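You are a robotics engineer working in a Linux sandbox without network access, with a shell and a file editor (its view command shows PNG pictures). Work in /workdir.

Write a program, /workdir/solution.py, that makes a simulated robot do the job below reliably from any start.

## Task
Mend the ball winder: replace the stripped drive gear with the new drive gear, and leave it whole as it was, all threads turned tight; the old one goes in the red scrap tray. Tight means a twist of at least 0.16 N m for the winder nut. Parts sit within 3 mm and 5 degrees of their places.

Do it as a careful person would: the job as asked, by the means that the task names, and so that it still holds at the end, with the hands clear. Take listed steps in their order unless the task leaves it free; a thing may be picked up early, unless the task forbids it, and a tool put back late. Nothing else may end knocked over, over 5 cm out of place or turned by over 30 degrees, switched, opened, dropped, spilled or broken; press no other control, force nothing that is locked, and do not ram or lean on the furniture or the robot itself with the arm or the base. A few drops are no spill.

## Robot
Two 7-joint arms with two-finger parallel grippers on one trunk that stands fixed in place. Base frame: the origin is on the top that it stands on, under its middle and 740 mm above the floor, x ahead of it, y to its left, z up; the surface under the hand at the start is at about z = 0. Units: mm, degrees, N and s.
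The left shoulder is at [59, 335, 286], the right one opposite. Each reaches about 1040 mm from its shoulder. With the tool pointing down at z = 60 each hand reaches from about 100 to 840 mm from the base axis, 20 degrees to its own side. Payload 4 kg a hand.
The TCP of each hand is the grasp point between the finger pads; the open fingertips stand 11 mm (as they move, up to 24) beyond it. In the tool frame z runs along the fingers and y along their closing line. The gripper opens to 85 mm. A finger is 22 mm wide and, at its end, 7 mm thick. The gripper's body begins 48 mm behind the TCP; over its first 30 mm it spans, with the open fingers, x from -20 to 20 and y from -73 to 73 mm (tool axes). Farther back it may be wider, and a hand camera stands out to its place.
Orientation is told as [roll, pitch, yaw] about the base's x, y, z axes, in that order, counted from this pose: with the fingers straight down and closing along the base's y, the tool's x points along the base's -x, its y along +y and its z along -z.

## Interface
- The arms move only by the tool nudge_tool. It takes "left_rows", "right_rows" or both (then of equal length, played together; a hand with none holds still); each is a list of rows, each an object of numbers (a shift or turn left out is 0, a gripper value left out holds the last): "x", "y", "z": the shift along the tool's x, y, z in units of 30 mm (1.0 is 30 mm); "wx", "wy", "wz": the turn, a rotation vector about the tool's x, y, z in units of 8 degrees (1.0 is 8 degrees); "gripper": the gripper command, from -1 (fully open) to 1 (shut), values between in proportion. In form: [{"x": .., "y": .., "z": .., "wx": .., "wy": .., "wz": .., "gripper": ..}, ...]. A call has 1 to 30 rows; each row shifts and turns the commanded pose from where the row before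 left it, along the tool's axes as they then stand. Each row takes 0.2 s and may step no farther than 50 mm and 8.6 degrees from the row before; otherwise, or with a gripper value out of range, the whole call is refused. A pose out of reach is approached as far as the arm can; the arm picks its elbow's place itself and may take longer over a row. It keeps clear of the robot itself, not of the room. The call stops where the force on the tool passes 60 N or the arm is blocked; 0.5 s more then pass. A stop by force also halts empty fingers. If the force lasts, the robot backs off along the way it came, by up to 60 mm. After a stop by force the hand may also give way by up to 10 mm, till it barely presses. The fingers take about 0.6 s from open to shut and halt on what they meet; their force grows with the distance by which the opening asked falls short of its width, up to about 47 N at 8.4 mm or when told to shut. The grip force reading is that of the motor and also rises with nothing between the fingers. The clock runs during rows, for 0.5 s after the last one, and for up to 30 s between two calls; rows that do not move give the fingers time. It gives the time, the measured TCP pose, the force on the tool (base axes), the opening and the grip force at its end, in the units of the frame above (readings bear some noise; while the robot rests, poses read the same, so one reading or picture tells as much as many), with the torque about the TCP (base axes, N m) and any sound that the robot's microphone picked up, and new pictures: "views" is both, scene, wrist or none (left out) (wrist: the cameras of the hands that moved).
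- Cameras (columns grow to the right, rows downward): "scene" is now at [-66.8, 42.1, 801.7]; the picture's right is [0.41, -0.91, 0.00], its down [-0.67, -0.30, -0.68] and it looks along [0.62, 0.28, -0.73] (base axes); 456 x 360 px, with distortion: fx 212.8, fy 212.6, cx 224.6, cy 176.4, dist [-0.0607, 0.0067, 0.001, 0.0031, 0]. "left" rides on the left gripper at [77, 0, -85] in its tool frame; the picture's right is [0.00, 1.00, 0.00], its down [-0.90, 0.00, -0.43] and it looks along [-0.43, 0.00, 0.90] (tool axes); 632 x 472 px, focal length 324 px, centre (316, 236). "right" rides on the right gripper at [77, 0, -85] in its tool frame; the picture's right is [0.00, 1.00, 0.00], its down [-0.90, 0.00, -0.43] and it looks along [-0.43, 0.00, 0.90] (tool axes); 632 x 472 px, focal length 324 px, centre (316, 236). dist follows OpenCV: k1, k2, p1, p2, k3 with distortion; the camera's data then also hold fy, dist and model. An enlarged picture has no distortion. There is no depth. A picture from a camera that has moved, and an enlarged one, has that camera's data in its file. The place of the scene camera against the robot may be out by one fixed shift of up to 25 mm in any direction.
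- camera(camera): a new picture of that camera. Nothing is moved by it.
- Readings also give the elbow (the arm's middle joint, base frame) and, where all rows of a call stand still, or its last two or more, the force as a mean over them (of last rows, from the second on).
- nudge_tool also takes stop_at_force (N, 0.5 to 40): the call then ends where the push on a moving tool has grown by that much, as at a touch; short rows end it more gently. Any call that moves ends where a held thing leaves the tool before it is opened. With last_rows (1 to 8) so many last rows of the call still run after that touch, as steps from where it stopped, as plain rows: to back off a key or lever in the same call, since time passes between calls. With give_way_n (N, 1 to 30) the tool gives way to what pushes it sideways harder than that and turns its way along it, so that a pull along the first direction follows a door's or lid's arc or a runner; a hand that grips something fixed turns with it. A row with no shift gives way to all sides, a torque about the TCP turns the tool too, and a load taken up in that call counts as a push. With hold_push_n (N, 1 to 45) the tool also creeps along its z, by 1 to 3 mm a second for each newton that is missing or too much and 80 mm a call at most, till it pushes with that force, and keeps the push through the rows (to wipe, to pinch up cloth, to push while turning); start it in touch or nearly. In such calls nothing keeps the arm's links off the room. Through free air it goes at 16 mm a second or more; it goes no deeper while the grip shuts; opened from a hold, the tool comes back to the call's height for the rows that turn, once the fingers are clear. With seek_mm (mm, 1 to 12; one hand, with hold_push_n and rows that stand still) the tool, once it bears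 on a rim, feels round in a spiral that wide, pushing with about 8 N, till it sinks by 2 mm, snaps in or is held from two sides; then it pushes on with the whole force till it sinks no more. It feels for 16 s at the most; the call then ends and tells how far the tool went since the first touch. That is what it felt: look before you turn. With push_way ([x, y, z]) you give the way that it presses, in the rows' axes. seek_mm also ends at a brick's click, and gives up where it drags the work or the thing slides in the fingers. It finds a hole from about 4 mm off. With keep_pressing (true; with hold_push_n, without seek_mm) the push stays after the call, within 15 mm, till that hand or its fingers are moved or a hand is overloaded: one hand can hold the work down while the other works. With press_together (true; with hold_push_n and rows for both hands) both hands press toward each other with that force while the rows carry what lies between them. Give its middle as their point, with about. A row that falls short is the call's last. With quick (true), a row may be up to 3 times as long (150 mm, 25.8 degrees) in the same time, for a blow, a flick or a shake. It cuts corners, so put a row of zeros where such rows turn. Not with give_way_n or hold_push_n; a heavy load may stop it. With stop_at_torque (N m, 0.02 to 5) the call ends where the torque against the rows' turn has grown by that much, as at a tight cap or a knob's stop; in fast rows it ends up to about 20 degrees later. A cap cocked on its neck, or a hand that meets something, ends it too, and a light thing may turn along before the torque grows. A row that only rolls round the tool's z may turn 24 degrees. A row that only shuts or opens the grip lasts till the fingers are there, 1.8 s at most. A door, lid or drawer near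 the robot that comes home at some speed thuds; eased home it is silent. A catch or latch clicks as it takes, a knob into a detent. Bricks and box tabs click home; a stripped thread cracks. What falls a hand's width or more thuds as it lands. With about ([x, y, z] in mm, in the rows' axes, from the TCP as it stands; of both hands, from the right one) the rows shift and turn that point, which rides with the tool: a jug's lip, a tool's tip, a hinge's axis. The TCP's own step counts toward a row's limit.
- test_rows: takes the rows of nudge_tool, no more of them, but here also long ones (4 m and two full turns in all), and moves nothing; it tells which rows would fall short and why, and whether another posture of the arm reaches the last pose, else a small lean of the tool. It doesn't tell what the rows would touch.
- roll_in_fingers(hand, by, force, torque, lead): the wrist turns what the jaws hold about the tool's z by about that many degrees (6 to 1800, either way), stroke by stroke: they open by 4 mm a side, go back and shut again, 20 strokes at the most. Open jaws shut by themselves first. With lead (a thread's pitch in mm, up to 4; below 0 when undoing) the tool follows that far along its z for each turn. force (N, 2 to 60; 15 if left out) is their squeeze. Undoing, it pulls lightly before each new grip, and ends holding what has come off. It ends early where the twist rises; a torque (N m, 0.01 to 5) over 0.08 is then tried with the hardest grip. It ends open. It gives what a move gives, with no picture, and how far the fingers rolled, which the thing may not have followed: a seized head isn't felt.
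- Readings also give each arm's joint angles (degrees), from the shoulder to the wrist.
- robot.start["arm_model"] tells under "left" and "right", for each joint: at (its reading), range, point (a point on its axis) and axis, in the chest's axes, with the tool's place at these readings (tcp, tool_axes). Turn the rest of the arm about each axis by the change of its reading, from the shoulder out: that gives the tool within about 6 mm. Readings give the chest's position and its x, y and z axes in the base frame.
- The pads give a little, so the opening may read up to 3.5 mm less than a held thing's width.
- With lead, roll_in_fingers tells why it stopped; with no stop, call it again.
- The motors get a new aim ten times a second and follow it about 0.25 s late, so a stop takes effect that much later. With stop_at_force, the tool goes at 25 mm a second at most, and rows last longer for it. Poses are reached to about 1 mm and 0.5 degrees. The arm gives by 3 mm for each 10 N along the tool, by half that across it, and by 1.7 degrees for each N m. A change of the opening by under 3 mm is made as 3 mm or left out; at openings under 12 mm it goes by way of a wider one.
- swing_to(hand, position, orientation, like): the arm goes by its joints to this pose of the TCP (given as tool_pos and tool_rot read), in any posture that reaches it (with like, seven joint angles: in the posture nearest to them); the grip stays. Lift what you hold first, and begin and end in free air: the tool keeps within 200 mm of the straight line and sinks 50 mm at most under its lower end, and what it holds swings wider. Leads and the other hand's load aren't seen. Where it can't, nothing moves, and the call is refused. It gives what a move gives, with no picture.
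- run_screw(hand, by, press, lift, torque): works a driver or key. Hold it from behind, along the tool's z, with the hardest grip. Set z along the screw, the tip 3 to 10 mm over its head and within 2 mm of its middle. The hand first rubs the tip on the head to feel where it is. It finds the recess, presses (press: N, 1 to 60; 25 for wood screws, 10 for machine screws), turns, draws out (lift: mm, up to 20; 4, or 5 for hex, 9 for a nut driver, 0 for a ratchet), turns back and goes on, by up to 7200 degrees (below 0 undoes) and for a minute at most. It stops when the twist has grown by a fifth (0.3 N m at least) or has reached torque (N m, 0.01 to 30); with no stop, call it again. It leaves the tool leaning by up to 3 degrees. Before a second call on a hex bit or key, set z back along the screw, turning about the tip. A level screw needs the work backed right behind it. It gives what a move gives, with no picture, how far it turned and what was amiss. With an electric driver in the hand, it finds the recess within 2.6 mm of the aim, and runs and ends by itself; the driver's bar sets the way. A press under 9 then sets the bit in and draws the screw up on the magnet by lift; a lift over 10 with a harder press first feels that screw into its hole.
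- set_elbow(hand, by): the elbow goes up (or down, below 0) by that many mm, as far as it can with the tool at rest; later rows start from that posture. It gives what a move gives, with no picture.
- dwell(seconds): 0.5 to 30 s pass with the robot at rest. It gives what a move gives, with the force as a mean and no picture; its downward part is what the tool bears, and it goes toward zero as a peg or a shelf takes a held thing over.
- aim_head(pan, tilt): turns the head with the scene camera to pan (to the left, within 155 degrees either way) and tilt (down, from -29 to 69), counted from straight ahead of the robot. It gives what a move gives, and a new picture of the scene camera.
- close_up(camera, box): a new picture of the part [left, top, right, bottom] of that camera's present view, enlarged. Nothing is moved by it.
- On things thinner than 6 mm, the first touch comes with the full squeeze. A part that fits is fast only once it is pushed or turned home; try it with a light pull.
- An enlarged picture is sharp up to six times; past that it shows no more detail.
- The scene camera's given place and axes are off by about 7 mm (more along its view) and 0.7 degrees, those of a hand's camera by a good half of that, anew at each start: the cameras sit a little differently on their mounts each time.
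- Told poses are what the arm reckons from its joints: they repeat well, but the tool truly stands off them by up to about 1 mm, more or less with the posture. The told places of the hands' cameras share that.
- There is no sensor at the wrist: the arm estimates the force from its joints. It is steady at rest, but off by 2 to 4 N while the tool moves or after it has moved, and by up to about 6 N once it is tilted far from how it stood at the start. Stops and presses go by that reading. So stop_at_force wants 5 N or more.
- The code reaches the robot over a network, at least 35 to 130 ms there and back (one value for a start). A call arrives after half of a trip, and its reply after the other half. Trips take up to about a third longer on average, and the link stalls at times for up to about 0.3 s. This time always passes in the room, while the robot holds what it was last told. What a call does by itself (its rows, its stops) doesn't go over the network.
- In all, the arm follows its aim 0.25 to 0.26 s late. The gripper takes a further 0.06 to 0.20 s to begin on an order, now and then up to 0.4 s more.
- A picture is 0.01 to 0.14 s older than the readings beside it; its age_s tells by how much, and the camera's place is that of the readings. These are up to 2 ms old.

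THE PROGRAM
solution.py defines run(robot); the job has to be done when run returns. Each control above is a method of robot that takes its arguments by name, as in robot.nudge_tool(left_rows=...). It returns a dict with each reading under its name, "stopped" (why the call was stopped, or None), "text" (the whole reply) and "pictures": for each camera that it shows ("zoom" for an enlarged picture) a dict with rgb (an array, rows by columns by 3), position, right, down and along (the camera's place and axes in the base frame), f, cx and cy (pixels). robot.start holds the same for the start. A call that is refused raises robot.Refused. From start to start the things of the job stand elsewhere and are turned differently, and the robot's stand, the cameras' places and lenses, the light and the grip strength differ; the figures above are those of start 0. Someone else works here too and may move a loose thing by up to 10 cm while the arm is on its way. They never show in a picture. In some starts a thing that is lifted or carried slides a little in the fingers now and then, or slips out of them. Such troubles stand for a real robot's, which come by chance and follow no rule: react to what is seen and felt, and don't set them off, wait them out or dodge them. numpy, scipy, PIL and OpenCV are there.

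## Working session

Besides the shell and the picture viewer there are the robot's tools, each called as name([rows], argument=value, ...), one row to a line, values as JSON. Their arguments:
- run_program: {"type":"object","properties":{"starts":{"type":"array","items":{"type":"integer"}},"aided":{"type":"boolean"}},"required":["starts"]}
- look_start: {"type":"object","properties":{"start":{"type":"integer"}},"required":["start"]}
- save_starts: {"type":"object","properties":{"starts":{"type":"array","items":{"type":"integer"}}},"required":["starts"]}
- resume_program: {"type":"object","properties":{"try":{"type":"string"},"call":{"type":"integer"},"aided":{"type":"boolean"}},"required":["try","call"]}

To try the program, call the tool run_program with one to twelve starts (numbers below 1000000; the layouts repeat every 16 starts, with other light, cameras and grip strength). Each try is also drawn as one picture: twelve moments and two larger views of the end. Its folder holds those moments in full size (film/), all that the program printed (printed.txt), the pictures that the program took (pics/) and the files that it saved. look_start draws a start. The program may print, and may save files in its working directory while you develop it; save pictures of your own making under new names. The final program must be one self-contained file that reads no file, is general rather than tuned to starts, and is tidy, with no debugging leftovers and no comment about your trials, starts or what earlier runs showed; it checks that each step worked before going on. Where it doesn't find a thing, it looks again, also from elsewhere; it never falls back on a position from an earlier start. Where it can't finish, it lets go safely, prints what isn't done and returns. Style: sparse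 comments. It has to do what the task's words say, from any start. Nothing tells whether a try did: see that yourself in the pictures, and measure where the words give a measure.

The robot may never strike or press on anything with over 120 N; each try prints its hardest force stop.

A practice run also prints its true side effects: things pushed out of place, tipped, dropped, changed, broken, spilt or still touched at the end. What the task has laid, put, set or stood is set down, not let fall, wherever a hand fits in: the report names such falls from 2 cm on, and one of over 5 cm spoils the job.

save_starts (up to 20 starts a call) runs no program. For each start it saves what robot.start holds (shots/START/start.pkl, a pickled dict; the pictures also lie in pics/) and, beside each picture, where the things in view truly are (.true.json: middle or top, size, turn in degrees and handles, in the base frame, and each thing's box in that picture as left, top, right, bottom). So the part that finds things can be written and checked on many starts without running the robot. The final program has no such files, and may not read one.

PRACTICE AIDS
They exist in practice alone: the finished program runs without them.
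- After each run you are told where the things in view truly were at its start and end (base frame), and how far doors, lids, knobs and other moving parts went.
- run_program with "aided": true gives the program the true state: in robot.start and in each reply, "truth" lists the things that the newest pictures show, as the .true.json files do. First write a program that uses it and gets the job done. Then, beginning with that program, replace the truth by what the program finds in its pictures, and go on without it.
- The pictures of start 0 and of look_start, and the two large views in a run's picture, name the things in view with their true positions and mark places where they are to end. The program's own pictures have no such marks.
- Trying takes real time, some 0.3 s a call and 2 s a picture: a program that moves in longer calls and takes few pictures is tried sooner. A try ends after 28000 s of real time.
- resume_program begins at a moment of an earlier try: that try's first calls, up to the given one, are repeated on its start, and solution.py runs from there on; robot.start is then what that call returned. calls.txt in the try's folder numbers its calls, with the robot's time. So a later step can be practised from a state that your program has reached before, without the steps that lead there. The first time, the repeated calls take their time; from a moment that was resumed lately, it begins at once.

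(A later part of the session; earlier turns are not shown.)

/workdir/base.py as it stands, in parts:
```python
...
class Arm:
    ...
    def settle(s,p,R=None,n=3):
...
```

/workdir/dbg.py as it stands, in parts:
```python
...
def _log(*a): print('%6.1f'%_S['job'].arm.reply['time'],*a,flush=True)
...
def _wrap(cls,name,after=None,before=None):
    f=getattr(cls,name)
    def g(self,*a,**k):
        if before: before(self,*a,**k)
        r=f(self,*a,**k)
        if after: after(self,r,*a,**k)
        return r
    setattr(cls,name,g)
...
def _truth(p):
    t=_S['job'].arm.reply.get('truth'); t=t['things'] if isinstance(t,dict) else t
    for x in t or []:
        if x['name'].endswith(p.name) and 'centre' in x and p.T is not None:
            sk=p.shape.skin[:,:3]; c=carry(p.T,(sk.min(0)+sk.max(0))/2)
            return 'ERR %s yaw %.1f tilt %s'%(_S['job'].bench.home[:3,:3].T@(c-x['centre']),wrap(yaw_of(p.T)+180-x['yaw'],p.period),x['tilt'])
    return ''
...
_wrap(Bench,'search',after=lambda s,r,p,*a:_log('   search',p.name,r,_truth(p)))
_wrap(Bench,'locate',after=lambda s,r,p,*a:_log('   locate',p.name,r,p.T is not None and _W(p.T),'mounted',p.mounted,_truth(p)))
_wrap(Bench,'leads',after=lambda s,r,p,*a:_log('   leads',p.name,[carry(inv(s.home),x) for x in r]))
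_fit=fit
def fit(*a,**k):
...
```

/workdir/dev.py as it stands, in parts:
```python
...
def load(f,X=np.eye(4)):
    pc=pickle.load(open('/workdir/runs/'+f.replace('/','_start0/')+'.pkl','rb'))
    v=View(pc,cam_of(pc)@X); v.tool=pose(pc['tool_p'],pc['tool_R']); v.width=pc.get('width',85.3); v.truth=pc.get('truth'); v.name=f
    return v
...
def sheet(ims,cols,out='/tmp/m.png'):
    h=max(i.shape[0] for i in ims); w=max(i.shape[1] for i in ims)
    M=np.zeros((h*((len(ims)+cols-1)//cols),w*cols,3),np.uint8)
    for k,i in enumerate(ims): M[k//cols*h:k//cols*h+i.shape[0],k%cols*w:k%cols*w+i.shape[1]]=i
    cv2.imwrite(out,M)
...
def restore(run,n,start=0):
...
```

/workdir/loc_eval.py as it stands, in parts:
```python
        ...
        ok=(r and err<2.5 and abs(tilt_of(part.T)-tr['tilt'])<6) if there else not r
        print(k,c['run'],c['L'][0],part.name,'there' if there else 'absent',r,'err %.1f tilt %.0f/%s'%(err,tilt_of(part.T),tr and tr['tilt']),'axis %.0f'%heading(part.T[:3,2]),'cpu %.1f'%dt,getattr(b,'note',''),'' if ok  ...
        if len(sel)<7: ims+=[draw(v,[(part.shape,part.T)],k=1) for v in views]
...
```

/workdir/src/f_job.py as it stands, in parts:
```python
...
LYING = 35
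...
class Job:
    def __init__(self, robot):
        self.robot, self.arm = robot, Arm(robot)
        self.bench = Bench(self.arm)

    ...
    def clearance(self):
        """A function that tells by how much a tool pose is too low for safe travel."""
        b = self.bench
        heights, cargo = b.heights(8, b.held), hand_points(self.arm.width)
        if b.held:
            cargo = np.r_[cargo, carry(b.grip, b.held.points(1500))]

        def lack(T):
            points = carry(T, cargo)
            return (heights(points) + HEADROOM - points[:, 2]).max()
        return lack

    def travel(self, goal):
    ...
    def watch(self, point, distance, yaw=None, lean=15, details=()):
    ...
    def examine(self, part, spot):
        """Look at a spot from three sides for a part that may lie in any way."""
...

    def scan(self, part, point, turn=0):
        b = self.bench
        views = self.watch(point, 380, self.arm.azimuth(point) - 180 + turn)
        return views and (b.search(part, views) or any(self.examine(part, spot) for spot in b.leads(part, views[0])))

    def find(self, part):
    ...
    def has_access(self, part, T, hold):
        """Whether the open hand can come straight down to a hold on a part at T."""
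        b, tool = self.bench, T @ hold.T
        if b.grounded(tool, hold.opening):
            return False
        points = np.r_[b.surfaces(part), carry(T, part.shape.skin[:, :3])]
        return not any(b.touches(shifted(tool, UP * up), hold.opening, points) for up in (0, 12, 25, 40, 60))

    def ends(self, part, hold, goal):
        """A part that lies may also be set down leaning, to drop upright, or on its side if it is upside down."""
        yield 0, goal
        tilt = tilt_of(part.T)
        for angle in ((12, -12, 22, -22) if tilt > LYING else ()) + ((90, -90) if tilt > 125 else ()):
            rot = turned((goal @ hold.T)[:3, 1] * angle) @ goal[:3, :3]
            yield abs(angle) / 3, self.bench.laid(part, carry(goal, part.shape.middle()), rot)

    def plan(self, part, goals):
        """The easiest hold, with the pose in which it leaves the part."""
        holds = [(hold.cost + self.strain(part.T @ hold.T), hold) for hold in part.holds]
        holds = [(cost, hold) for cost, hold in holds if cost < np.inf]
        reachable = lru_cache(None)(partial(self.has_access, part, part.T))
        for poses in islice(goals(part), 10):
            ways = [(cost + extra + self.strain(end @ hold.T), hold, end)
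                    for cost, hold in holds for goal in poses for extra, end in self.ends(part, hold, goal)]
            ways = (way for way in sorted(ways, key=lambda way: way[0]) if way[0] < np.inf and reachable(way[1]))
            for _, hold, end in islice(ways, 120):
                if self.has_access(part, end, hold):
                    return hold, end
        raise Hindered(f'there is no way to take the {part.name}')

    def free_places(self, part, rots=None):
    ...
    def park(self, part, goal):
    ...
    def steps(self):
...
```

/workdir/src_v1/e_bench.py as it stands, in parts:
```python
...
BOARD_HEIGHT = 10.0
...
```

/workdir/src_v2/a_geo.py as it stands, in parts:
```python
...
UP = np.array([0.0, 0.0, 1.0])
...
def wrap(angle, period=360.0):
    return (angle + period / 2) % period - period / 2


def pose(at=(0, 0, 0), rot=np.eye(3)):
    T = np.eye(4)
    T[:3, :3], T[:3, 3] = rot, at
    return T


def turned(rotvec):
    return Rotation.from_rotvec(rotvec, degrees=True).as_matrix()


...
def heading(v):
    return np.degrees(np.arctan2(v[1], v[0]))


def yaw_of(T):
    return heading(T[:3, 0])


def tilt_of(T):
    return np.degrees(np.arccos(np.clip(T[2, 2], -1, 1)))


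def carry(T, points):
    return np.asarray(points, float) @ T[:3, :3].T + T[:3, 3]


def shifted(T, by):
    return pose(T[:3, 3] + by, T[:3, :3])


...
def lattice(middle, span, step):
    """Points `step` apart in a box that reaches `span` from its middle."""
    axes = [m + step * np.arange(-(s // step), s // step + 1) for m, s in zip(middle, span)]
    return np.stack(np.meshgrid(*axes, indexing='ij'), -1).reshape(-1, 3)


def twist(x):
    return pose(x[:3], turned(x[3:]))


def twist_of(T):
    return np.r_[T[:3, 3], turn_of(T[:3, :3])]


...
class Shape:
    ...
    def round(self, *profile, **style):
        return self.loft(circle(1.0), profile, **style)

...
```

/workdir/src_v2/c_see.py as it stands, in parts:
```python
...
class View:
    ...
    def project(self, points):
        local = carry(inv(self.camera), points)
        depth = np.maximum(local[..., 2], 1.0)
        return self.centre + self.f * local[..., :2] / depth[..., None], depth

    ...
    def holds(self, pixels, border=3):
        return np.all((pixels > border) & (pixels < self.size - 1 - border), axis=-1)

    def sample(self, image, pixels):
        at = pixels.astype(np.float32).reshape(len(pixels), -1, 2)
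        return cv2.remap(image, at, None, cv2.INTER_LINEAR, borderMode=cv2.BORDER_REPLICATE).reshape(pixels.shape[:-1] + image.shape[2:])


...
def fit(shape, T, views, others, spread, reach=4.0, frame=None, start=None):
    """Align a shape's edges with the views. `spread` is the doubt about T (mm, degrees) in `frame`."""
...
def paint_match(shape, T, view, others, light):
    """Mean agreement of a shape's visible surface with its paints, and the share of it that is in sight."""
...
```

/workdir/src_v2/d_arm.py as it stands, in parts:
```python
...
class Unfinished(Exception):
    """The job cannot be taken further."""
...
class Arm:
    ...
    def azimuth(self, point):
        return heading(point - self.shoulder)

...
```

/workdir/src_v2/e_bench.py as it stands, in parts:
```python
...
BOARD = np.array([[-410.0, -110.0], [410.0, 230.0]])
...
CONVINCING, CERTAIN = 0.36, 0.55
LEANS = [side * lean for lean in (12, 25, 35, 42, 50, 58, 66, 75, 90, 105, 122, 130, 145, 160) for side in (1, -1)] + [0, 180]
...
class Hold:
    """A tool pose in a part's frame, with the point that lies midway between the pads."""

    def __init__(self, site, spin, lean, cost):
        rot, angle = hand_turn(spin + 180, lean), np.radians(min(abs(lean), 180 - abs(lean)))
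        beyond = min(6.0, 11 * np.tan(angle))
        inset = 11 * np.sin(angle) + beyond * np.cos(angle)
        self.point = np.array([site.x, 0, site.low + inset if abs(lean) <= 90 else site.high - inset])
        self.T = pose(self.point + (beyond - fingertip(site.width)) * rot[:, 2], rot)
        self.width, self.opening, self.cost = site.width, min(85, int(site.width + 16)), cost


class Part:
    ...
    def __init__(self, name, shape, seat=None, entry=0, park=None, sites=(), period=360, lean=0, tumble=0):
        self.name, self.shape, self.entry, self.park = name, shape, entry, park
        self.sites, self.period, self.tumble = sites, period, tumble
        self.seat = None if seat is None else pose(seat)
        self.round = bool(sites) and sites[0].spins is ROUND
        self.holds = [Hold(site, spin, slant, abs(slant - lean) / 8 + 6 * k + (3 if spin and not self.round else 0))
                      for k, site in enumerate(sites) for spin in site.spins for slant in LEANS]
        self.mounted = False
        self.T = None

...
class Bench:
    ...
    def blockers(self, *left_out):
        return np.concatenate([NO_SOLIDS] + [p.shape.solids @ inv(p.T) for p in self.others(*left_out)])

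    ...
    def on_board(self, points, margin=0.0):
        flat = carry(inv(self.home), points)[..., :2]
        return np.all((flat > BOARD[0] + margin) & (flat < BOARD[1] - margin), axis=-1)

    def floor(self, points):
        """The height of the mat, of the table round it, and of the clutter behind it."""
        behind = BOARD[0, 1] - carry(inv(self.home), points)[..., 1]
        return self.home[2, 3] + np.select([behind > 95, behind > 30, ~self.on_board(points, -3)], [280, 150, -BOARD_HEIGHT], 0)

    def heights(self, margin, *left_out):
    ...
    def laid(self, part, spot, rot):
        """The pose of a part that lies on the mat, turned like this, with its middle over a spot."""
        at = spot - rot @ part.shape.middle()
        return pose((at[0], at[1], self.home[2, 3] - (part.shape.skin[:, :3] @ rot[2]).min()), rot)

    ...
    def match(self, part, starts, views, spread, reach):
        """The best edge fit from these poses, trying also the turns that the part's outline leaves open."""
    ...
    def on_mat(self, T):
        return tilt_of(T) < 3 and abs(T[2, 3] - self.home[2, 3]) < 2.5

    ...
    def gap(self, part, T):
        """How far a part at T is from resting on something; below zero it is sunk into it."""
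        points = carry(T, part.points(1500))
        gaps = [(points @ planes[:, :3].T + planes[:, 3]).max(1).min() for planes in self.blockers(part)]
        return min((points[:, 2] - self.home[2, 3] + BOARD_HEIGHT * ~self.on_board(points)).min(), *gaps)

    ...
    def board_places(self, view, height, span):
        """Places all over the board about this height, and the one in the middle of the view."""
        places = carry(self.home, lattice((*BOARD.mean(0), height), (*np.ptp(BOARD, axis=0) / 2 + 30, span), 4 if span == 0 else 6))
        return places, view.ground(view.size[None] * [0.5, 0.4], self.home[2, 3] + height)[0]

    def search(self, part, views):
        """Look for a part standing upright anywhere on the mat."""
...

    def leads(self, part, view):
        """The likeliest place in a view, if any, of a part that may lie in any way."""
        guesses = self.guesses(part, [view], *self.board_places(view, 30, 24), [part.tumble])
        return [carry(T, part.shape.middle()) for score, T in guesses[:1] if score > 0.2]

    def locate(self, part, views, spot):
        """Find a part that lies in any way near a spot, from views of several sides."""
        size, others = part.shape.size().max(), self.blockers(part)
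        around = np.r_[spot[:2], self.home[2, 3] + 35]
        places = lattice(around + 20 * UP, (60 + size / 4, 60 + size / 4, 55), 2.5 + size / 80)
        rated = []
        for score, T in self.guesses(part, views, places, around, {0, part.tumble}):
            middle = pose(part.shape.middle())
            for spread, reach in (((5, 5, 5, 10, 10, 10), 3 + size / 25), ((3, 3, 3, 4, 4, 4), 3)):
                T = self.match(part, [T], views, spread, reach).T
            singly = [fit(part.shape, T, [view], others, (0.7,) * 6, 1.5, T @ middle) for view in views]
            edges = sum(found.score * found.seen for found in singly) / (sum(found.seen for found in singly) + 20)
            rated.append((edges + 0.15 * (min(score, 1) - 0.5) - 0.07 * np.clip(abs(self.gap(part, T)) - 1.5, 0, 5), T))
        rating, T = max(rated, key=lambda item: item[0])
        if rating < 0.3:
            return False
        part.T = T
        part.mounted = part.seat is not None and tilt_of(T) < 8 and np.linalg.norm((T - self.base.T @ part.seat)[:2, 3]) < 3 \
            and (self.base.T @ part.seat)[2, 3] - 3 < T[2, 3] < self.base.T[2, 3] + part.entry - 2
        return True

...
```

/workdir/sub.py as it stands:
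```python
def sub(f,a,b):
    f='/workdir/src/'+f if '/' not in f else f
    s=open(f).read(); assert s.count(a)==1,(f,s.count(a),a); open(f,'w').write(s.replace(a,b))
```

View /tmp/m.png

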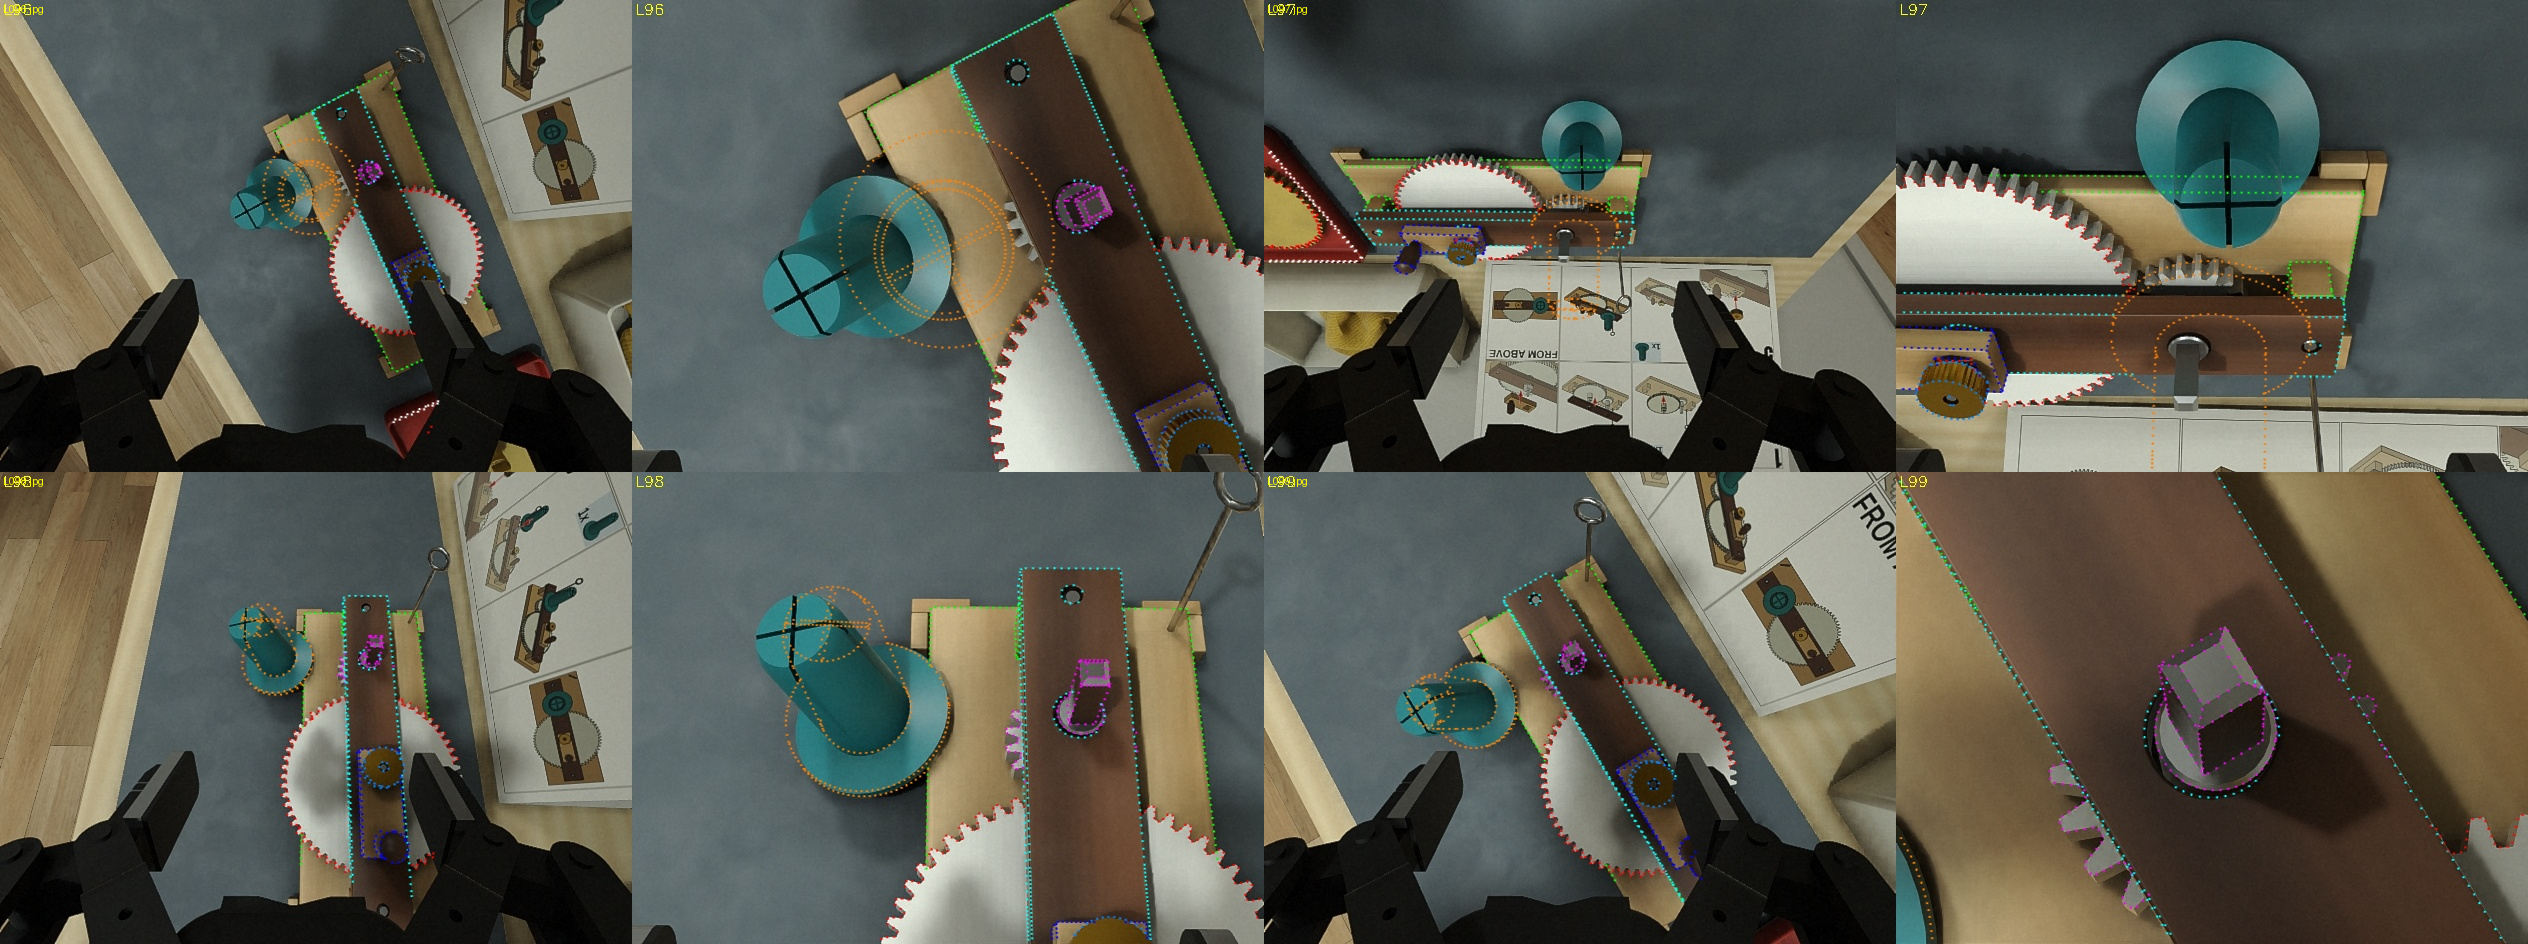

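```bash
cd /workdir && cat sub.py; cp -r src src_v3; cat > /tmp/e.py <<'EOF'
exec(open('/workdir/sub.py').read())
s=open('/workdir/src/e_bench.py').read()
a=s.index("    def locate(self"); z=s.index("        part.T = T\n        part.mounted = part.seat")
new='''    def settle(self, part, T, views):
        """Fit a freely lying part from a rough pose; gives a rating and the pose."""
        others, middle = self.blockers(part), pose(part.shape.middle())
        T = fit(part.shape, T, views, others, (5, 5, 5, 10, 10, 10), 3 + part.shape.size().max() / 20, T @ middle).T
        T = self.match(part, [T], views, (3, 3, 3, 4, 4, 4), 3).T
        singly = [fit(part.shape, T, [view], others, (0.7,) * 6, 1.5, T @ middle) for view in views]
        edges = sum(found.score * found.seen for found in singly) / (sum(found.seen for found in singly) + 20)
        paint = np.average(*zip(*[np.add(paint_match(part.shape, T, view, others, self.light), 1e-6) for view in views])) 
        return edges + 0.2 * (paint - 0.8) - 0.05 * np.clip(abs(self.gap(part, T)) - 1.5, 0, 5), T

    def locate(self, part, views, spot):
        """Find a part that lies in any way near a spot, from views of several sides."""
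        size, middle = part.shape.size().max(), pose(part.shape.middle())
        around = np.r_[spot[:2], self.home[2, 3] + 35]
        places = lattice(around + 20 * UP, (60 + size / 4, 60 + size / 4, 55), 2.5 + size / 80)
        guesses = sorted(self.guesses(part, views, places, around, {0, part.tumble}), key=lambda guess: -guess[0])
        rating, T = max((self.settle(part, T, views) for _, T in guesses), key=lambda item: item[0])
        self.note = 'coarse %.2f first %.2f' % (guesses[0][0], rating)
        chance = np.random.default_rng(0)
        for k in range(60):
            if rating > CERTAIN:
                break
            jolt = chance.normal(size=6) * np.repeat([1.5, (600, 1800)[k % 2] / size], 3)
            start = (T, guesses[0][1])[k % 2] @ middle @ twist(jolt) @ inv(middle)
            rating, T = max((rating, T), self.settle(part, start, views), key=lambda item: item[0])
        self.note += ' then %.2f after %d' % (rating, k)
        if rating < CONVINCING:
            return False
'''.replace("np.average(*zip(*[np.add(paint_match(part.shape, T, view, others, self.light), 1e-6) for view in views])) ","np.median([paint_match(part.shape, T, view, others, self.light)[0] for view in views])")
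open('/workdir/src/e_bench.py','w').write(s[:a]+new+s[z:])
EOF
python3 /tmp/e.py; (python3 loc_eval.py $(seq 0 13) $(seq 21 36) > /tmp/a.txt &  python3 loc_eval.py $(seq 37 56) 62 65 72 75 78 80 > /tmp/b.txt; wait); cat /tmp/a.txt /tmp/b.txt | cut -c1-170
```

```text
def sub(f,a,b):
    f='/workdir/src/'+f if '/' not in f else f
    s=open(f).read(); assert s.count(a)==1,(f,s.count(a),a); open(f,'w').write(s.replace(a,b))
0 024_start1 8 bobbin there True err 1.0 tilt 0/0 axis -7 cpu 5.6 coarse 1.37 first 0.66 then 0.66 after 0 
1 024_start1 12 bobbin there True err 1.2 tilt 0/0 axis -121 cpu 5.7 coarse 1.94 first 0.72 then 0.72 after 0 
2 024_start1 21 nut there True err 0.6 tilt 1/0 axis -113 cpu 3.2 coarse 2.12 first 0.80 then 0.80 after 0 
3 024_start1 28 crank there True err 0.4 tilt 0/0 axis 87 cpu 16.2 coarse 1.60 first 0.66 then 0.66 after 0 
4 024_start1 35 bridge there True err 0.7 tilt 0/0 axis 128 cpu 23.6 coarse 1.76 first 0.74 then 0.74 after 0 
5 024_start1 39 bridge there True err 0.4 tilt 27/27 axis 138 cpu 25.4 coarse 2.63 first 0.64 then 0.64 after 0 
6 024_start1 46 stripped drive gear there True err 0.2 tilt 0/0 axis 24 cpu 6.7 coarse 0.57 first 0.56 then 0.56 after 0 
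7 024_start1 54 new drive gear there True err 0.3 tilt 38/38 axis 120 cpu 4.7 coarse 0.70 first 0.74 then 0.74 after 0 
8 024_start1 66 bridge there True err 0.8 tilt 1/1 axis -171 cpu 24.4 coarse 2.02 first 0.65 then 0.65 after 0 
9 024_start1 75 crank there True err 0.9 tilt 126/126 axis -65 cpu 16.8 coarse 1.08 first 0.66 then 0.66 after 0 
10 024_start1 89 nut there True err 0.7 tilt 1/0 axis -72 cpu 3.3 coarse 1.86 first 0.73 then 0.73 after 0 
11 024_start1 100 bobbin absent False err 181.5 tilt 0/109 axis -112 cpu 22.9 coarse 0.24 first -0.15 then -0.04 after 59 
12 024_start1 104 bobbin there True err 0.6 tilt 108/109 axis -124 cpu 5.9 coarse 1.09 first 0.58 then 0.58 after 0 
13 024_start1 107 bobbin there True err 0.5 tilt 108/109 axis -123 cpu 5.7 coarse 1.16 first 0.55 then 0.55 after 0 
21 024_start2 8 bobbin there True err 0.5 tilt 0/0 axis -150 cpu 6.1 coarse 1.91 first 0.75 then 0.75 after 0 
22 024_start2 17 nut there True err 0.3 tilt 0/0 axis -10 cpu 3.3 coarse 1.85 first 0.79 then 0.79 after 0 
23 024_start2 24 crank there True err 0.6 tilt 139/139 axis -91 cpu 16.5 coarse 1.50 first 0.82 then 0.82 after 0 
24 024_start2 30 crank there True err 0.8 tilt 151/151 axis -104 cpu 15.1 coarse 1.58 first 0.86 then 0.86 after 0 
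25 024_start2 40 bridge there True err 0.7 tilt 0/0 axis 149 cpu 22.2 coarse 2.83 first 0.70 then 0.70 after 0 
26 024_start2 47 stripped drive gear there True err 0.5 tilt 24/24 axis 138 cpu 5.4 coarse 0.71 first 0.69 then 0.69 after 0 
27 024_start2 55 new drive gear there True err 0.2 tilt 41/41 axis 145 cpu 5.0 coarse 0.77 first 0.81 then 0.81 after 0 
28 024_start2 65 bridge there True err 0.7 tilt 32/32 axis 140 cpu 23.7 coarse 2.32 first 0.79 then 0.79 after 0 
29 024_start2 77 crank there True err 0.2 tilt 0/0 axis -15 cpu 14.7 coarse 1.97 first 0.74 then 0.74 after 0 
30 024_start2 85 nut there True err 0.6 tilt 1/0 axis -52 cpu 3.1 coarse 1.86 first 0.80 then 0.80 after 0 
31 024_start2 96 bobbin there True err 0.9 tilt 17/17 axis 135 cpu 6.4 coarse 1.52 first 0.26 then 0.70 after 3 
32 024_start2 101 bobbin there True err 1.1 tilt 17/17 axis 135 cpu 10.0 coarse 1.44 first 0.18 then 0.72 after 9 
33 024_start2 105 bobbin there True err 1.1 tilt 17/17 axis 135 cpu 11.6 coarse 1.42 first 0.25 then 0.72 after 15 
34 024_start2 109 bobbin there True err 0.8 tilt 17/17 axis 135 cpu 16.0 coarse 1.43 first 0.27 then 0.73 after 23 
35 024_start2 113 bobbin there True err 0.4 tilt 17/17 axis 135 cpu 4.6 coarse 1.67 first 0.77 then 0.77 after 0 
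36 024_start4 8 bobbin there True err 0.3 tilt 106/106 axis 137 cpu 29.3 coarse 1.67 first 0.46 then 0.46 after 59 
37 024_start4 17 nut there True err 0.5 tilt 0/0 axis -70 cpu 3.3 coarse 1.64 first 0.71 then 0.71 after 0 
38 024_start4 25 crank there True err 0.6 tilt 0/0 axis -9 cpu 16.6 coarse 2.07 first 0.83 then 0.83 after 0 
39 024_start4 32 bridge there True err 0.4 tilt 4/4 axis -180 cpu 24.5 coarse 1.96 first 0.66 then 0.66 after 0 
40 024_start4 39 stripped drive gear there True err 0.7 tilt 19/19 axis -146 cpu 5.2 coarse 0.56 first 0.56 then 0.56 after 0 
41 024_start4 47 new drive gear there True err 0.9 tilt 17/17 axis 106 cpu 5.1 coarse 0.79 first 0.66 then 0.66 after 0 
42 024_start4 57 bridge there True err 0.6 tilt 1/0 axis 131 cpu 24.1 coarse 2.08 first 0.60 then 0.60 after 0 
43 024_start4 79 crank there True err 0.6 tilt 0/0 axis -36 cpu 18.7 coarse 2.12 first 0.74 then 0.74 after 0 
44 024_start4 87 nut there True err 0.3 tilt 179/180 axis 157 cpu 3.4 coarse 2.18 first 0.69 then 0.69 after 0 
45 024_start4 93 nut there True err 0.4 tilt 88/90 axis -88 cpu 4.9 coarse 1.23 first 0.16 then 0.63 after 10 
46 024_start4 97 nut absent False err 9.1 tilt 90/90 axis -90 cpu 11.2 coarse 0.77 first 0.14 then 0.17 after 59 
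47 024_start4 101 nut there True err 0.7 tilt 91/90 axis -90 cpu 3.9 coarse 1.17 first 0.21 then 0.59 after 4 
48 024_start4 105 nut there True err 0.6 tilt 90/90 axis -90 cpu 10.4 coarse 1.21 first 0.11 then 0.63 after 50 
49 024_start4 109 nut there True err 4.9 tilt 91/90 axis 90 cpu 12.1 coarse 1.17 first 0.16 then 0.51 after 59   <<<<<
50 024_start4 113 nut there True err 0.5 tilt 91/90 axis -90 cpu 8.4 coarse 1.17 first 0.20 then 0.60 after 38 
51 024_start4 117 nut there True err 0.3 tilt 90/90 axis -90 cpu 4.4 coarse 1.17 first 0.13 then 0.62 after 10 
52 024_start4 121 nut absent False err 1.8 tilt 130/90 axis -20 cpu 10.7 coarse 0.73 first 0.19 then 0.19 after 59 
53 024_start4 125 nut there True err 0.7 tilt 90/90 axis -90 cpu 3.7 coarse 1.19 first 0.09 then 0.62 after 4 
54 024_start4 129 nut absent False err 1.8 tilt 130/90 axis -20 cpu 11.2 coarse 0.87 first 0.24 then 0.26 after 59 
55 024_start4 132 nut absent False err 349.4 tilt 93/90 axis -46 cpu 10.7 coarse 0.96 first 0.25 then 0.26 after 59 
56 024_start4 135 nut absent False err 347.4 tilt 91/90 axis -45 cpu 10.9 coarse 0.95 first 0.15 then 0.25 after 59 
62 024_start4 159 nut absent False err 347.4 tilt 91/90 axis -45 cpu 10.5 coarse 1.03 first 0.32 then 0.32 after 59 
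65 024_start4 170 nut there True err 0.6 tilt 90/90 axis -90 cpu 3.5 coarse 1.13 first 0.20 then 0.56 after 4 
72 024_start4 198 nut absent False err 2.0 tilt 129/90 axis -22 cpu 10.4 coarse 0.97 first 0.19 then 0.23 after 59 
75 024_start4 209 nut there True err 0.6 tilt 91/90 axis -90 cpu 8.3 coarse 1.20 first 0.22 then 0.61 after 38 
78 024_start4 221 nut there True err 4.5 tilt 88/90 axis 90 cpu 11.8 coarse 1.17 first 0.21 then 0.49 after 59   <<<<<
80 024_start4 229 nut absent False err 1.7 tilt 130/90 axis -21 cpu 11.2 coarse 0.73 first 0.26 then 0.27 after 59 
```

```bash
cd /workdir && cat > /tmp/t2.py <<'EOF'
exec(open('/workdir/dev.py').read())
V=[]
for n in (101,102,103,97,98,99):
    j,b,v=restore('024_start4',n,4); V.append(v[0])
def ncc(v0,ang,u0,u1,s0,s1,tilt=True):
    u,s=np.meshgrid(np.arange(u0,u1,1.5),np.arange(s0,s1,1.5))
    P=carry(b.home,np.c_[u.ravel(),v0-s.ravel()*np.cos(np.radians(ang)),-10.5+s.ravel()*np.sin(np.radians(ang))])
    I=[];M=[]
    for v in V:
        px=v.project(P)[0]; g=v.sample(v.tones,px.reshape(u.shape+(2,)))[...,2]; g=g-cv2.GaussianBlur(g,(0,0),5)
        I.append(g); M.append((v.holds(px)&(px[:,1]<280)).reshape(u.shape))
    num=den=0
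    for a in range(len(V)):
        for c in range(a):
            m=M[a]&M[c]; num+=(I[a]*I[c])[m].sum(); den+=np.sqrt((I[a]**2)[m].sum()*(I[c]**2)[m].sum())
    return num/(den+1e-6),I
r=sorted(((ncc(v0,ang,-80,200,20,200)[0],v0,ang) for v0 in range(-180,-120,4) for ang in range(30,90,3)),reverse=True)
print(r[:5])
_,v0,ang=r[0]
u,s=np.meshgrid(np.arange(-300,350,1.),np.arange(400,-40,-1.))
P=carry(b.home,np.c_[u.ravel(),v0-s.ravel()*np.cos(np.radians(ang)),-10.5+s.ravel()*np.sin(np.radians(ang))])
sheet([v.sample(v.rgb,v.project(P)[0].reshape(u.shape+(2,))).astype(np.uint8)[:,:,::-1] for v in V],3)
t=pickle.load(open('/workdir/runs/024_start4/L098.pkl','rb'))['reply']['truth']; t=t['things'] if isinstance(t,dict) else t
for x in t:
    if 'winder' not in x['name'] and 'gear' not in x['name']: print(str(x)[:200])
EOF
python3 /tmp/t2.py
```

```text
[(np.float32(0.8492755), -132, 60), (np.float32(0.8383901), -128, 57), (np.float32(0.8368966), -136, 63), (np.float32(0.8111796), -124, 54), (np.float32(0.8000003), -140, 66)]
{'name': 'red scrap tray', 'top': [488.0, 247.0, 15.0], 'size': [180.0, 180.0], 'yaw': 45.0}
{'name': 'scrap tray', 'centre': [488.0, 247.0, 22.0], 'size': [190.0, 190.0, 22.0], 'yaw': -135.0, 'tilt': 0, 'foot_top_z': [11.0, 33.0]}
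{'name': 'yellow baby jumper', 'centre': [681.0, 84.0, 29.0], 'corners': [[589.0, 118.0, 9.0], [652.0, -43.0, 9.0], [734.0, 4.0, 10.0], [718.0, 160.0, 6.0]], 'top_z': 94.0, 'own_corners': [[702.0, 163
{'name': 'finishing basket', 'centre': [672.0, 71.0, 40.0], 'size': [300.0, 230.0, 80.0], 'yaw': -135.0, 'tilt': 0, 'foot_top_z': [0.0, 80.0]}
```

View /tmp/m.png

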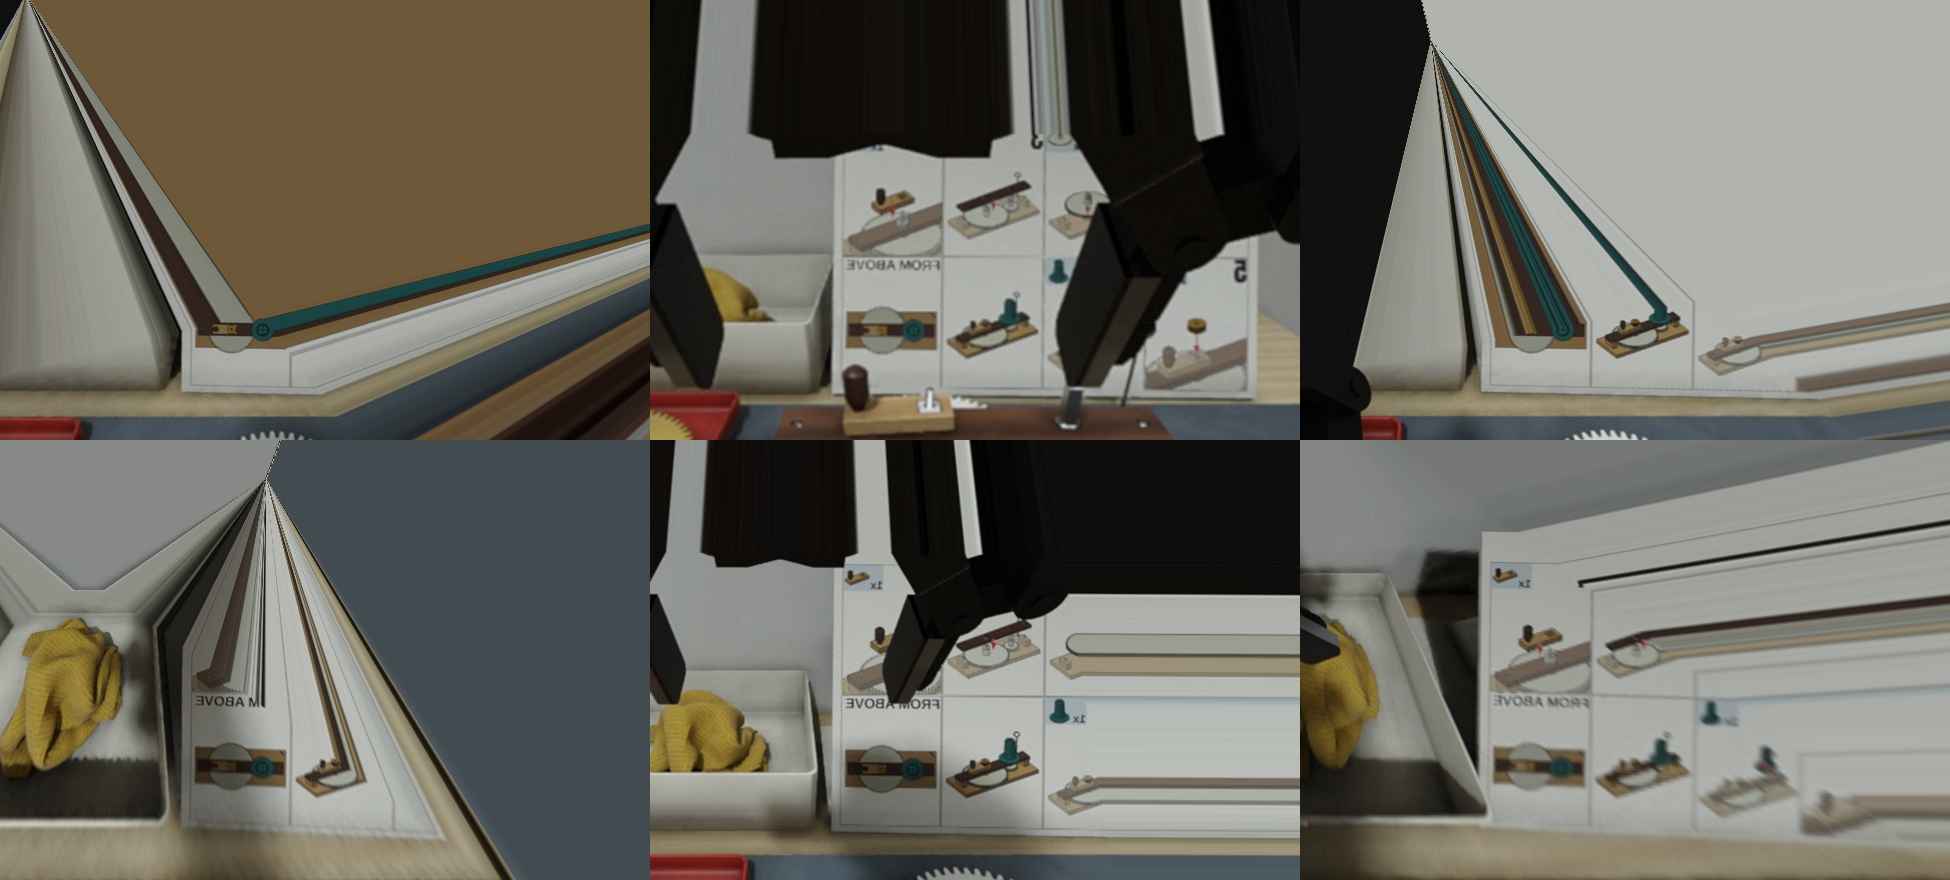

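```bash
cd /workdir && cat > /tmp/e.py <<'EOF'
exec(open('/workdir/sub.py').read())
sub('e_bench.py','''        """The height of the mat, of the table round it, and of the clutter behind it."""
        behind = BOARD[0, 1] - carry(inv(self.home), points)[..., 1]
        return self.home[2, 3] + np.select([behind > 95, behind > 30, ~self.on_board(points, -3)], [280, 150, -BOARD_HEIGHT], 0)
''','''        """The height of the mat, of the table round it, and of the leaning leaflet and the basket behind it."""
        along, across, _ = np.moveaxis(carry(inv(self.home), points), -1, 0)
        behind = BOARD[0, 1] - 24 - across
        clutter = np.clip(1.8 * behind, 85 * (along < -120), 290) * (behind > 0)
        return self.home[2, 3] + (clutter - BOARD_HEIGHT) * ~self.on_board(points, -3)
''')
sub('e_bench.py','def __init__(self, site, spin, lean, cost):','def __init__(self, site, spin, lean, room, cost):')
sub('e_bench.py','int(site.width + 16)','int(site.width + room)')
sub('e_bench.py','''        self.holds = [Hold(site, spin, slant, abs(slant - lean) / 8 + 6 * k + (3 if spin and not self.round else 0))
                      for k, site in enumerate(sites) for spin in site.spins for slant in LEANS]
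''','''        self.holds = [Hold(site, spin, slant, room, abs(slant - lean) / 8 + 6 * k + 16 - room + (3 if spin and not self.round else 0))
                      for k, site in enumerate(sites) for spin in site.spins for slant in LEANS for room in (16, 7)]
''')
s=open('/workdir/src/e_bench.py').read()
a=s.index("        self.note = 'coarse"); z=s.index("        if rating < CONVINCING:")
sub('e_bench.py',s[a:z],'''        rough, chance = guesses[0], np.random.default_rng(len(views) + int(abs(spot.sum())))
        for k in range(90 if rough[0] > 0.35 else 0):
            if rating > CERTAIN:
                break
            start, flip, turn = ((T, 0, 600), (rough[1], 0, 1800), (T, 180, 150))[k % 3]
            jolt = twist(chance.normal(size=6) * np.repeat([2, turn / size], 3)) @ pose(rot=turned((flip, 0, 0)))
            rating, T = max((rating, T), self.settle(part, start @ middle @ jolt @ inv(middle), views), key=lambda item: item[0])
        self.rating = rating
'''.replace("np.random.default_rng(len(views) + int(abs(spot.sum())))","np.random.default_rng()"))
sub('e_bench.py','''    def leads(self, part, view):
        """The likeliest place in a view, if any, of a part that may lie in any way."""
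        guesses = self.guesses(part, [view], *self.board_places(view, 30, 24), [part.tumble])
        return [carry(T, part.shape.middle()) for score, T in guesses[:1] if score > 0.2]
''','''    def leads(self, part, view, tried):
        """The likeliest untried places in a view of a part that may lie in any way."""
        places, around = self.board_places(view, 30, 24)
        for _ in range(3):
            for spot in tried:
                places = places[np.linalg.norm((places - spot)[:, :2], axis=1) > 55]
            score, T = self.guesses(part, [view], places, around, [part.tumble])[0]
            if score < 0.2:
                return
            tried.append(carry(T, part.shape.middle()))
            yield tried[-1]
''')
sub('f_job.py','''    def scan(self, part, point, turn=0):
        b = self.bench
        views = self.watch(point, 380, self.arm.azimuth(point) - 180 + turn)
        return views and (b.search(part, views) or any(self.examine(part, spot) for spot in b.leads(part, views[0])))
''','''    def scan(self, part, point, turn, tried):
        b = self.bench
        views = self.watch(point, 380, self.arm.azimuth(point) - 180 + turn)
        return views and (b.search(part, views) or any(self.examine(part, spot) for spot in b.leads(part, views[0], tried)))
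''')
sub('f_job.py','''        b = self.bench
        if part.T is not None and ((b.on_mat(part.T) and self.scan(part, part.middle())) or self.examine(part, part.middle())):
            return
        points = [carry(b.home, (x, 70, 0)) for x in sorted((-230, 0, 230), key=lambda x: abs(x - part.park[0]))]
        if not any(self.scan(part, point, turn) for turn in (0, 60) for point in points):
            raise Unfinished(f'the {part.name} was not found')
''','''        b = self.bench
        if part.T is not None and ((b.on_mat(part.T) and self.scan(part, part.middle(), 0, [])) or self.examine(part, part.middle())):
            return
        along = sorted((-230, 0, 230), key=lambda x: abs(x - part.park[0]))
        for turn, across in ((0, 70), (60, 70), (30, -40)):
            tried = []
            if any(self.scan(part, carry(b.home, (x, across, 0)), turn, tried) for x in along):
                return
        raise Unfinished(f'the {part.name} was not found')
''')
sub('f_job.py','''        """A part that lies may also be set down leaning, to drop upright, or on its side if it is upside down."""
        yield 0, goal
        tilt = tilt_of(part.T)
        for angle in ((12, -12, 22, -22) if tilt > LYING else ()) + ((90, -90) if tilt > 125 else ()):
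            rot = turned((goal @ hold.T)[:3, 1] * angle) @ goal[:3, :3]
            yield abs(angle) / 3, self.bench.laid(part, carry(goal, part.shape.middle()), rot)
''','''        """A toppled part may also be set down leaning, to drop upright, or lying so that the next grasp can right it."""
        yield 0, goal
        tilt, spot = tilt_of(part.T), carry(goal, part.shape.middle())
        if tilt > LYING:
            for angle in (12, -12, 22, -22) + ((90, -90) if tilt > 125 else ()):
                yield abs(angle) / 3, self.bench.laid(part, spot, turned((goal @ hold.T)[:3, 1] * angle) @ goal[:3, :3])
            rot = turned(UP * (yaw_of(goal) - heading(part.T[:3, 2]))) @ part.T[:3, :3]
            yield 40 + abs(wrap(yaw_of(goal) - self.arm.azimuth(spot) - 180)) / 6, self.bench.laid(part, spot, rot)
''')
sub('f_job.py','''                if self.has_access(part, end, hold):
                    return hold, end
''','''                if self.has_access(part, end, hold):
                    return hold, end
            holds = [(cost, hold) for cost, hold in holds if reachable(hold)]
''')
sub('/workdir/dbg.py',"_wrap(Bench,'leads',after=lambda s,r,p,*a:_log('   leads',p.name,[carry(inv(s.home),x) for x in r]))\n","")
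sub('/workdir/dbg.py',"'mounted',p.mounted,_truth(p)))","'mounted',p.mounted,'spot',carry(inv(s.home),a[1])[:2].round(),_truth(p)))")
sub('/workdir/loc_eval.py',"getattr(b,'note','')","'%.2f'%getattr(b,'rating',0)")
EOF
python3 /tmp/e.py; cat > plan_eval.py <<'EOF'
exec(open('/workdir/dev.py').read())
name,N=sys.argv[1],int(sys.argv[2]); rng=np.random.default_rng(1)
j,b,v=restore('024_start4',103,4)
part=getattr(b,name)
for p in (b.nut,b.bobbin):
    if p is not part: p.T=b.home@pose((*p.park,0))
if name=='bobbin': b.nut.T=b.base.T@b.nut.seat
rests=dict(nut=[(0,0,0),(180,0,0),(90,0,0)],bobbin=[(0,0,0),(106,0,0),(106,0,0)],crank=[(0,0,0),(90,0,0),(-90,0,0),twist_of(pose(rot=turned((161.33,43.8,-41.21))))[3:]])[name]
out=[]
while len(out)<N:
    u,v=rng.uniform(-140,160),rng.uniform(-135,220); r=rests[rng.integers(len(rests))]
    T=b.laid(part,carry(b.home,(u,v,0)),turned(UP*rng.uniform(0,360))@turned(r))
    P=carry(T,part.points(1500))
    if not b.on_board(carry(T,part.shape.middle())): T=shifted(T,-UP*0)
    if np.any(P[:,2]<b.floor(P)-1) or min((P@pl[:,:3].T+pl[:,3]).max(1).min() for pl in b.blockers(part))<0 or (abs(u)<145 and abs(v)<60): continue
    part.T=T; part.mounted=False; t0=time.process_time(); steps=[]
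    for k in range(4):
        try: hold,end=j.plan(part,j.free_places if tilt_of(part.T)>LYING else j.seat_places if name!='crank' else j.free_places)
        except Hindered: steps.append('X'); break
        steps.append('%.0f(o%d,s%.0f)'%(tilt_of(end),hold.opening,180-tilt_of(part.T@hold.T))); part.T=end
        if tilt_of(end)<LYING: break
    out.append(steps[-1]=='X' or tilt_of(part.T)>LYING)
    if out[-1] or len(steps)>1: print('u %.0f v %.0f tilt %.0f ax %.0f'%(u,v,tilt_of(T),heading(T[:3,2])),steps,'cpu %.1f'%(time.process_time()-t0),'FAIL' if out[-1] else '',flush=True)
print(name,'fails',sum(out),'of',N)
EOF
(timeout 560 python3 plan_eval.py nut 40 > /tmp/a.txt & (timeout 280 python3 plan_eval.py bobbin 25; timeout 280 python3 plan_eval.py crank 40) > /tmp/b.txt; wait); cat /tmp/a.txt /tmp/b.txt
```

```text
u -92 v 209 tilt 180 ax -48 ['90(o43,s50)', '22(o43,s0)'] cpu 2.3 
u 47 v 141 tilt 180 ax 131 ['90(o43,s50)', '22(o34,s24)'] cpu 2.7 
u 135 v -121 tilt 90 ax 75 ['X'] cpu 0.3 FAIL
u -121 v 93 tilt 180 ax -143 ['90(o43,s50)', '22(o43,s0)'] cpu 3.4 
u 109 v -113 tilt 90 ax -31 ['X'] cpu 0.3 FAIL
u -26 v 122 tilt 180 ax 65 ['90(o43,s50)', '22(o43,s0)'] cpu 3.2 
u 120 v 89 tilt 180 ax -158 ['180(o43,s0)', '90(o43,s50)', '22(o34,s24)'] cpu 4.5 
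u -3 v 73 tilt 180 ax 172 ['X'] cpu 2.5 FAIL
u 135 v 110 tilt 90 ax 90 ['X'] cpu 0.6 FAIL
u 152 v 87 tilt 90 ax 98 ['90(o43,s32)', '0(o43,s48)'] cpu 1.4 
u -54 v 131 tilt 180 ax 69 ['90(o43,s50)', '22(o34,s24)'] cpu 3.2 
u -77 v 186 tilt 180 ax 19 ['90(o43,s50)', '22(o43,s0)'] cpu 2.2 
u 88 v -126 tilt 180 ax 71 ['90(o34,s50)', '22(o34,s24)'] cpu 2.0 
u -117 v 207 tilt 180 ax -171 ['90(o43,s50)', '22(o43,s0)'] cpu 2.3 
u 19 v 82 tilt 180 ax -78 ['90(o43,s35)', '12(o43,s32)'] cpu 2.5 
u -84 v 105 tilt 180 ax -33 ['90(o43,s50)', '22(o34,s24)'] cpu 3.2 
u 99 v 103 tilt 90 ax -146 ['X'] cpu 0.6 FAIL
u 142 v -127 tilt 0 ax 0 ['X'] cpu 0.1 FAIL
nut fails 6 of 40
bobbin fails 0 of 25
u 13 v 132 tilt 151 ax -96 ['90(o46,s29)', '12(o46,s15)'] cpu 0.6 
u -66 v 138 tilt 151 ax -73 ['90(o46,s29)', '12(o46,s15)'] cpu 0.5 
u 109 v -113 tilt 151 ax -90 ['X'] cpu 0.3 FAIL
u -26 v 122 tilt 90 ax -115 ['90(o85,s15)', '0(o85,s48)'] cpu 0.7 
u 152 v 87 tilt 151 ax 39 ['151(o37,s9)', '90(o46,s46)', '12(o46,s15)'] cpu 0.7 
u -84 v 105 tilt 90 ax -33 ['90(o85,s32)', '0(o85,s48)'] cpu 0.6 
u -97 v 120 tilt 151 ax -101 ['90(o46,s29)', '12(o46,s15)'] cpu 0.5 
u -134 v 158 tilt 151 ax -127 ['90(o46,s29)', '12(o46,s15)'] cpu 0.5 
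u -112 v 207 tilt 151 ax -27 ['90(o46,s46)', '12(o46,s15)'] cpu 0.6 
u 47 v -94 tilt 0 ax 0 ['X'] cpu 0.3 FAIL
u -0 v -102 tilt 90 ax -48 ['90(o85,s0)', '0(o85,s48)'] cpu 0.3 
u 135 v 103 tilt 90 ax 149 ['X'] cpu 0.3 FAIL
u 155 v -134 tilt 90 ax -69 ['X'] cpu 0.2 FAIL
u 52 v -118 tilt 90 ax -65 ['X'] cpu 0.2 FAIL
u -25 v 216 tilt 151 ax -41 ['90(o46,s46)', '12(o46,s15)'] cpu 0.5 
u 152 v -75 tilt 90 ax 131 ['X'] cpu 0.2 FAIL
u -128 v -102 tilt 151 ax -152 ['X'] cpu 0.4 FAIL
u -91 v 121 tilt 151 ax -7 ['90(o46,s21)', '12(o46,s15)'] cpu 0.5 
u 149 v 136 tilt 90 ax 165 ['X'] cpu 0.3 FAIL
u -99 v 146 tilt 151 ax 3 ['90(o46,s29)', '12(o46,s15)'] cpu 0.4 
crank fails 8 of 40
```

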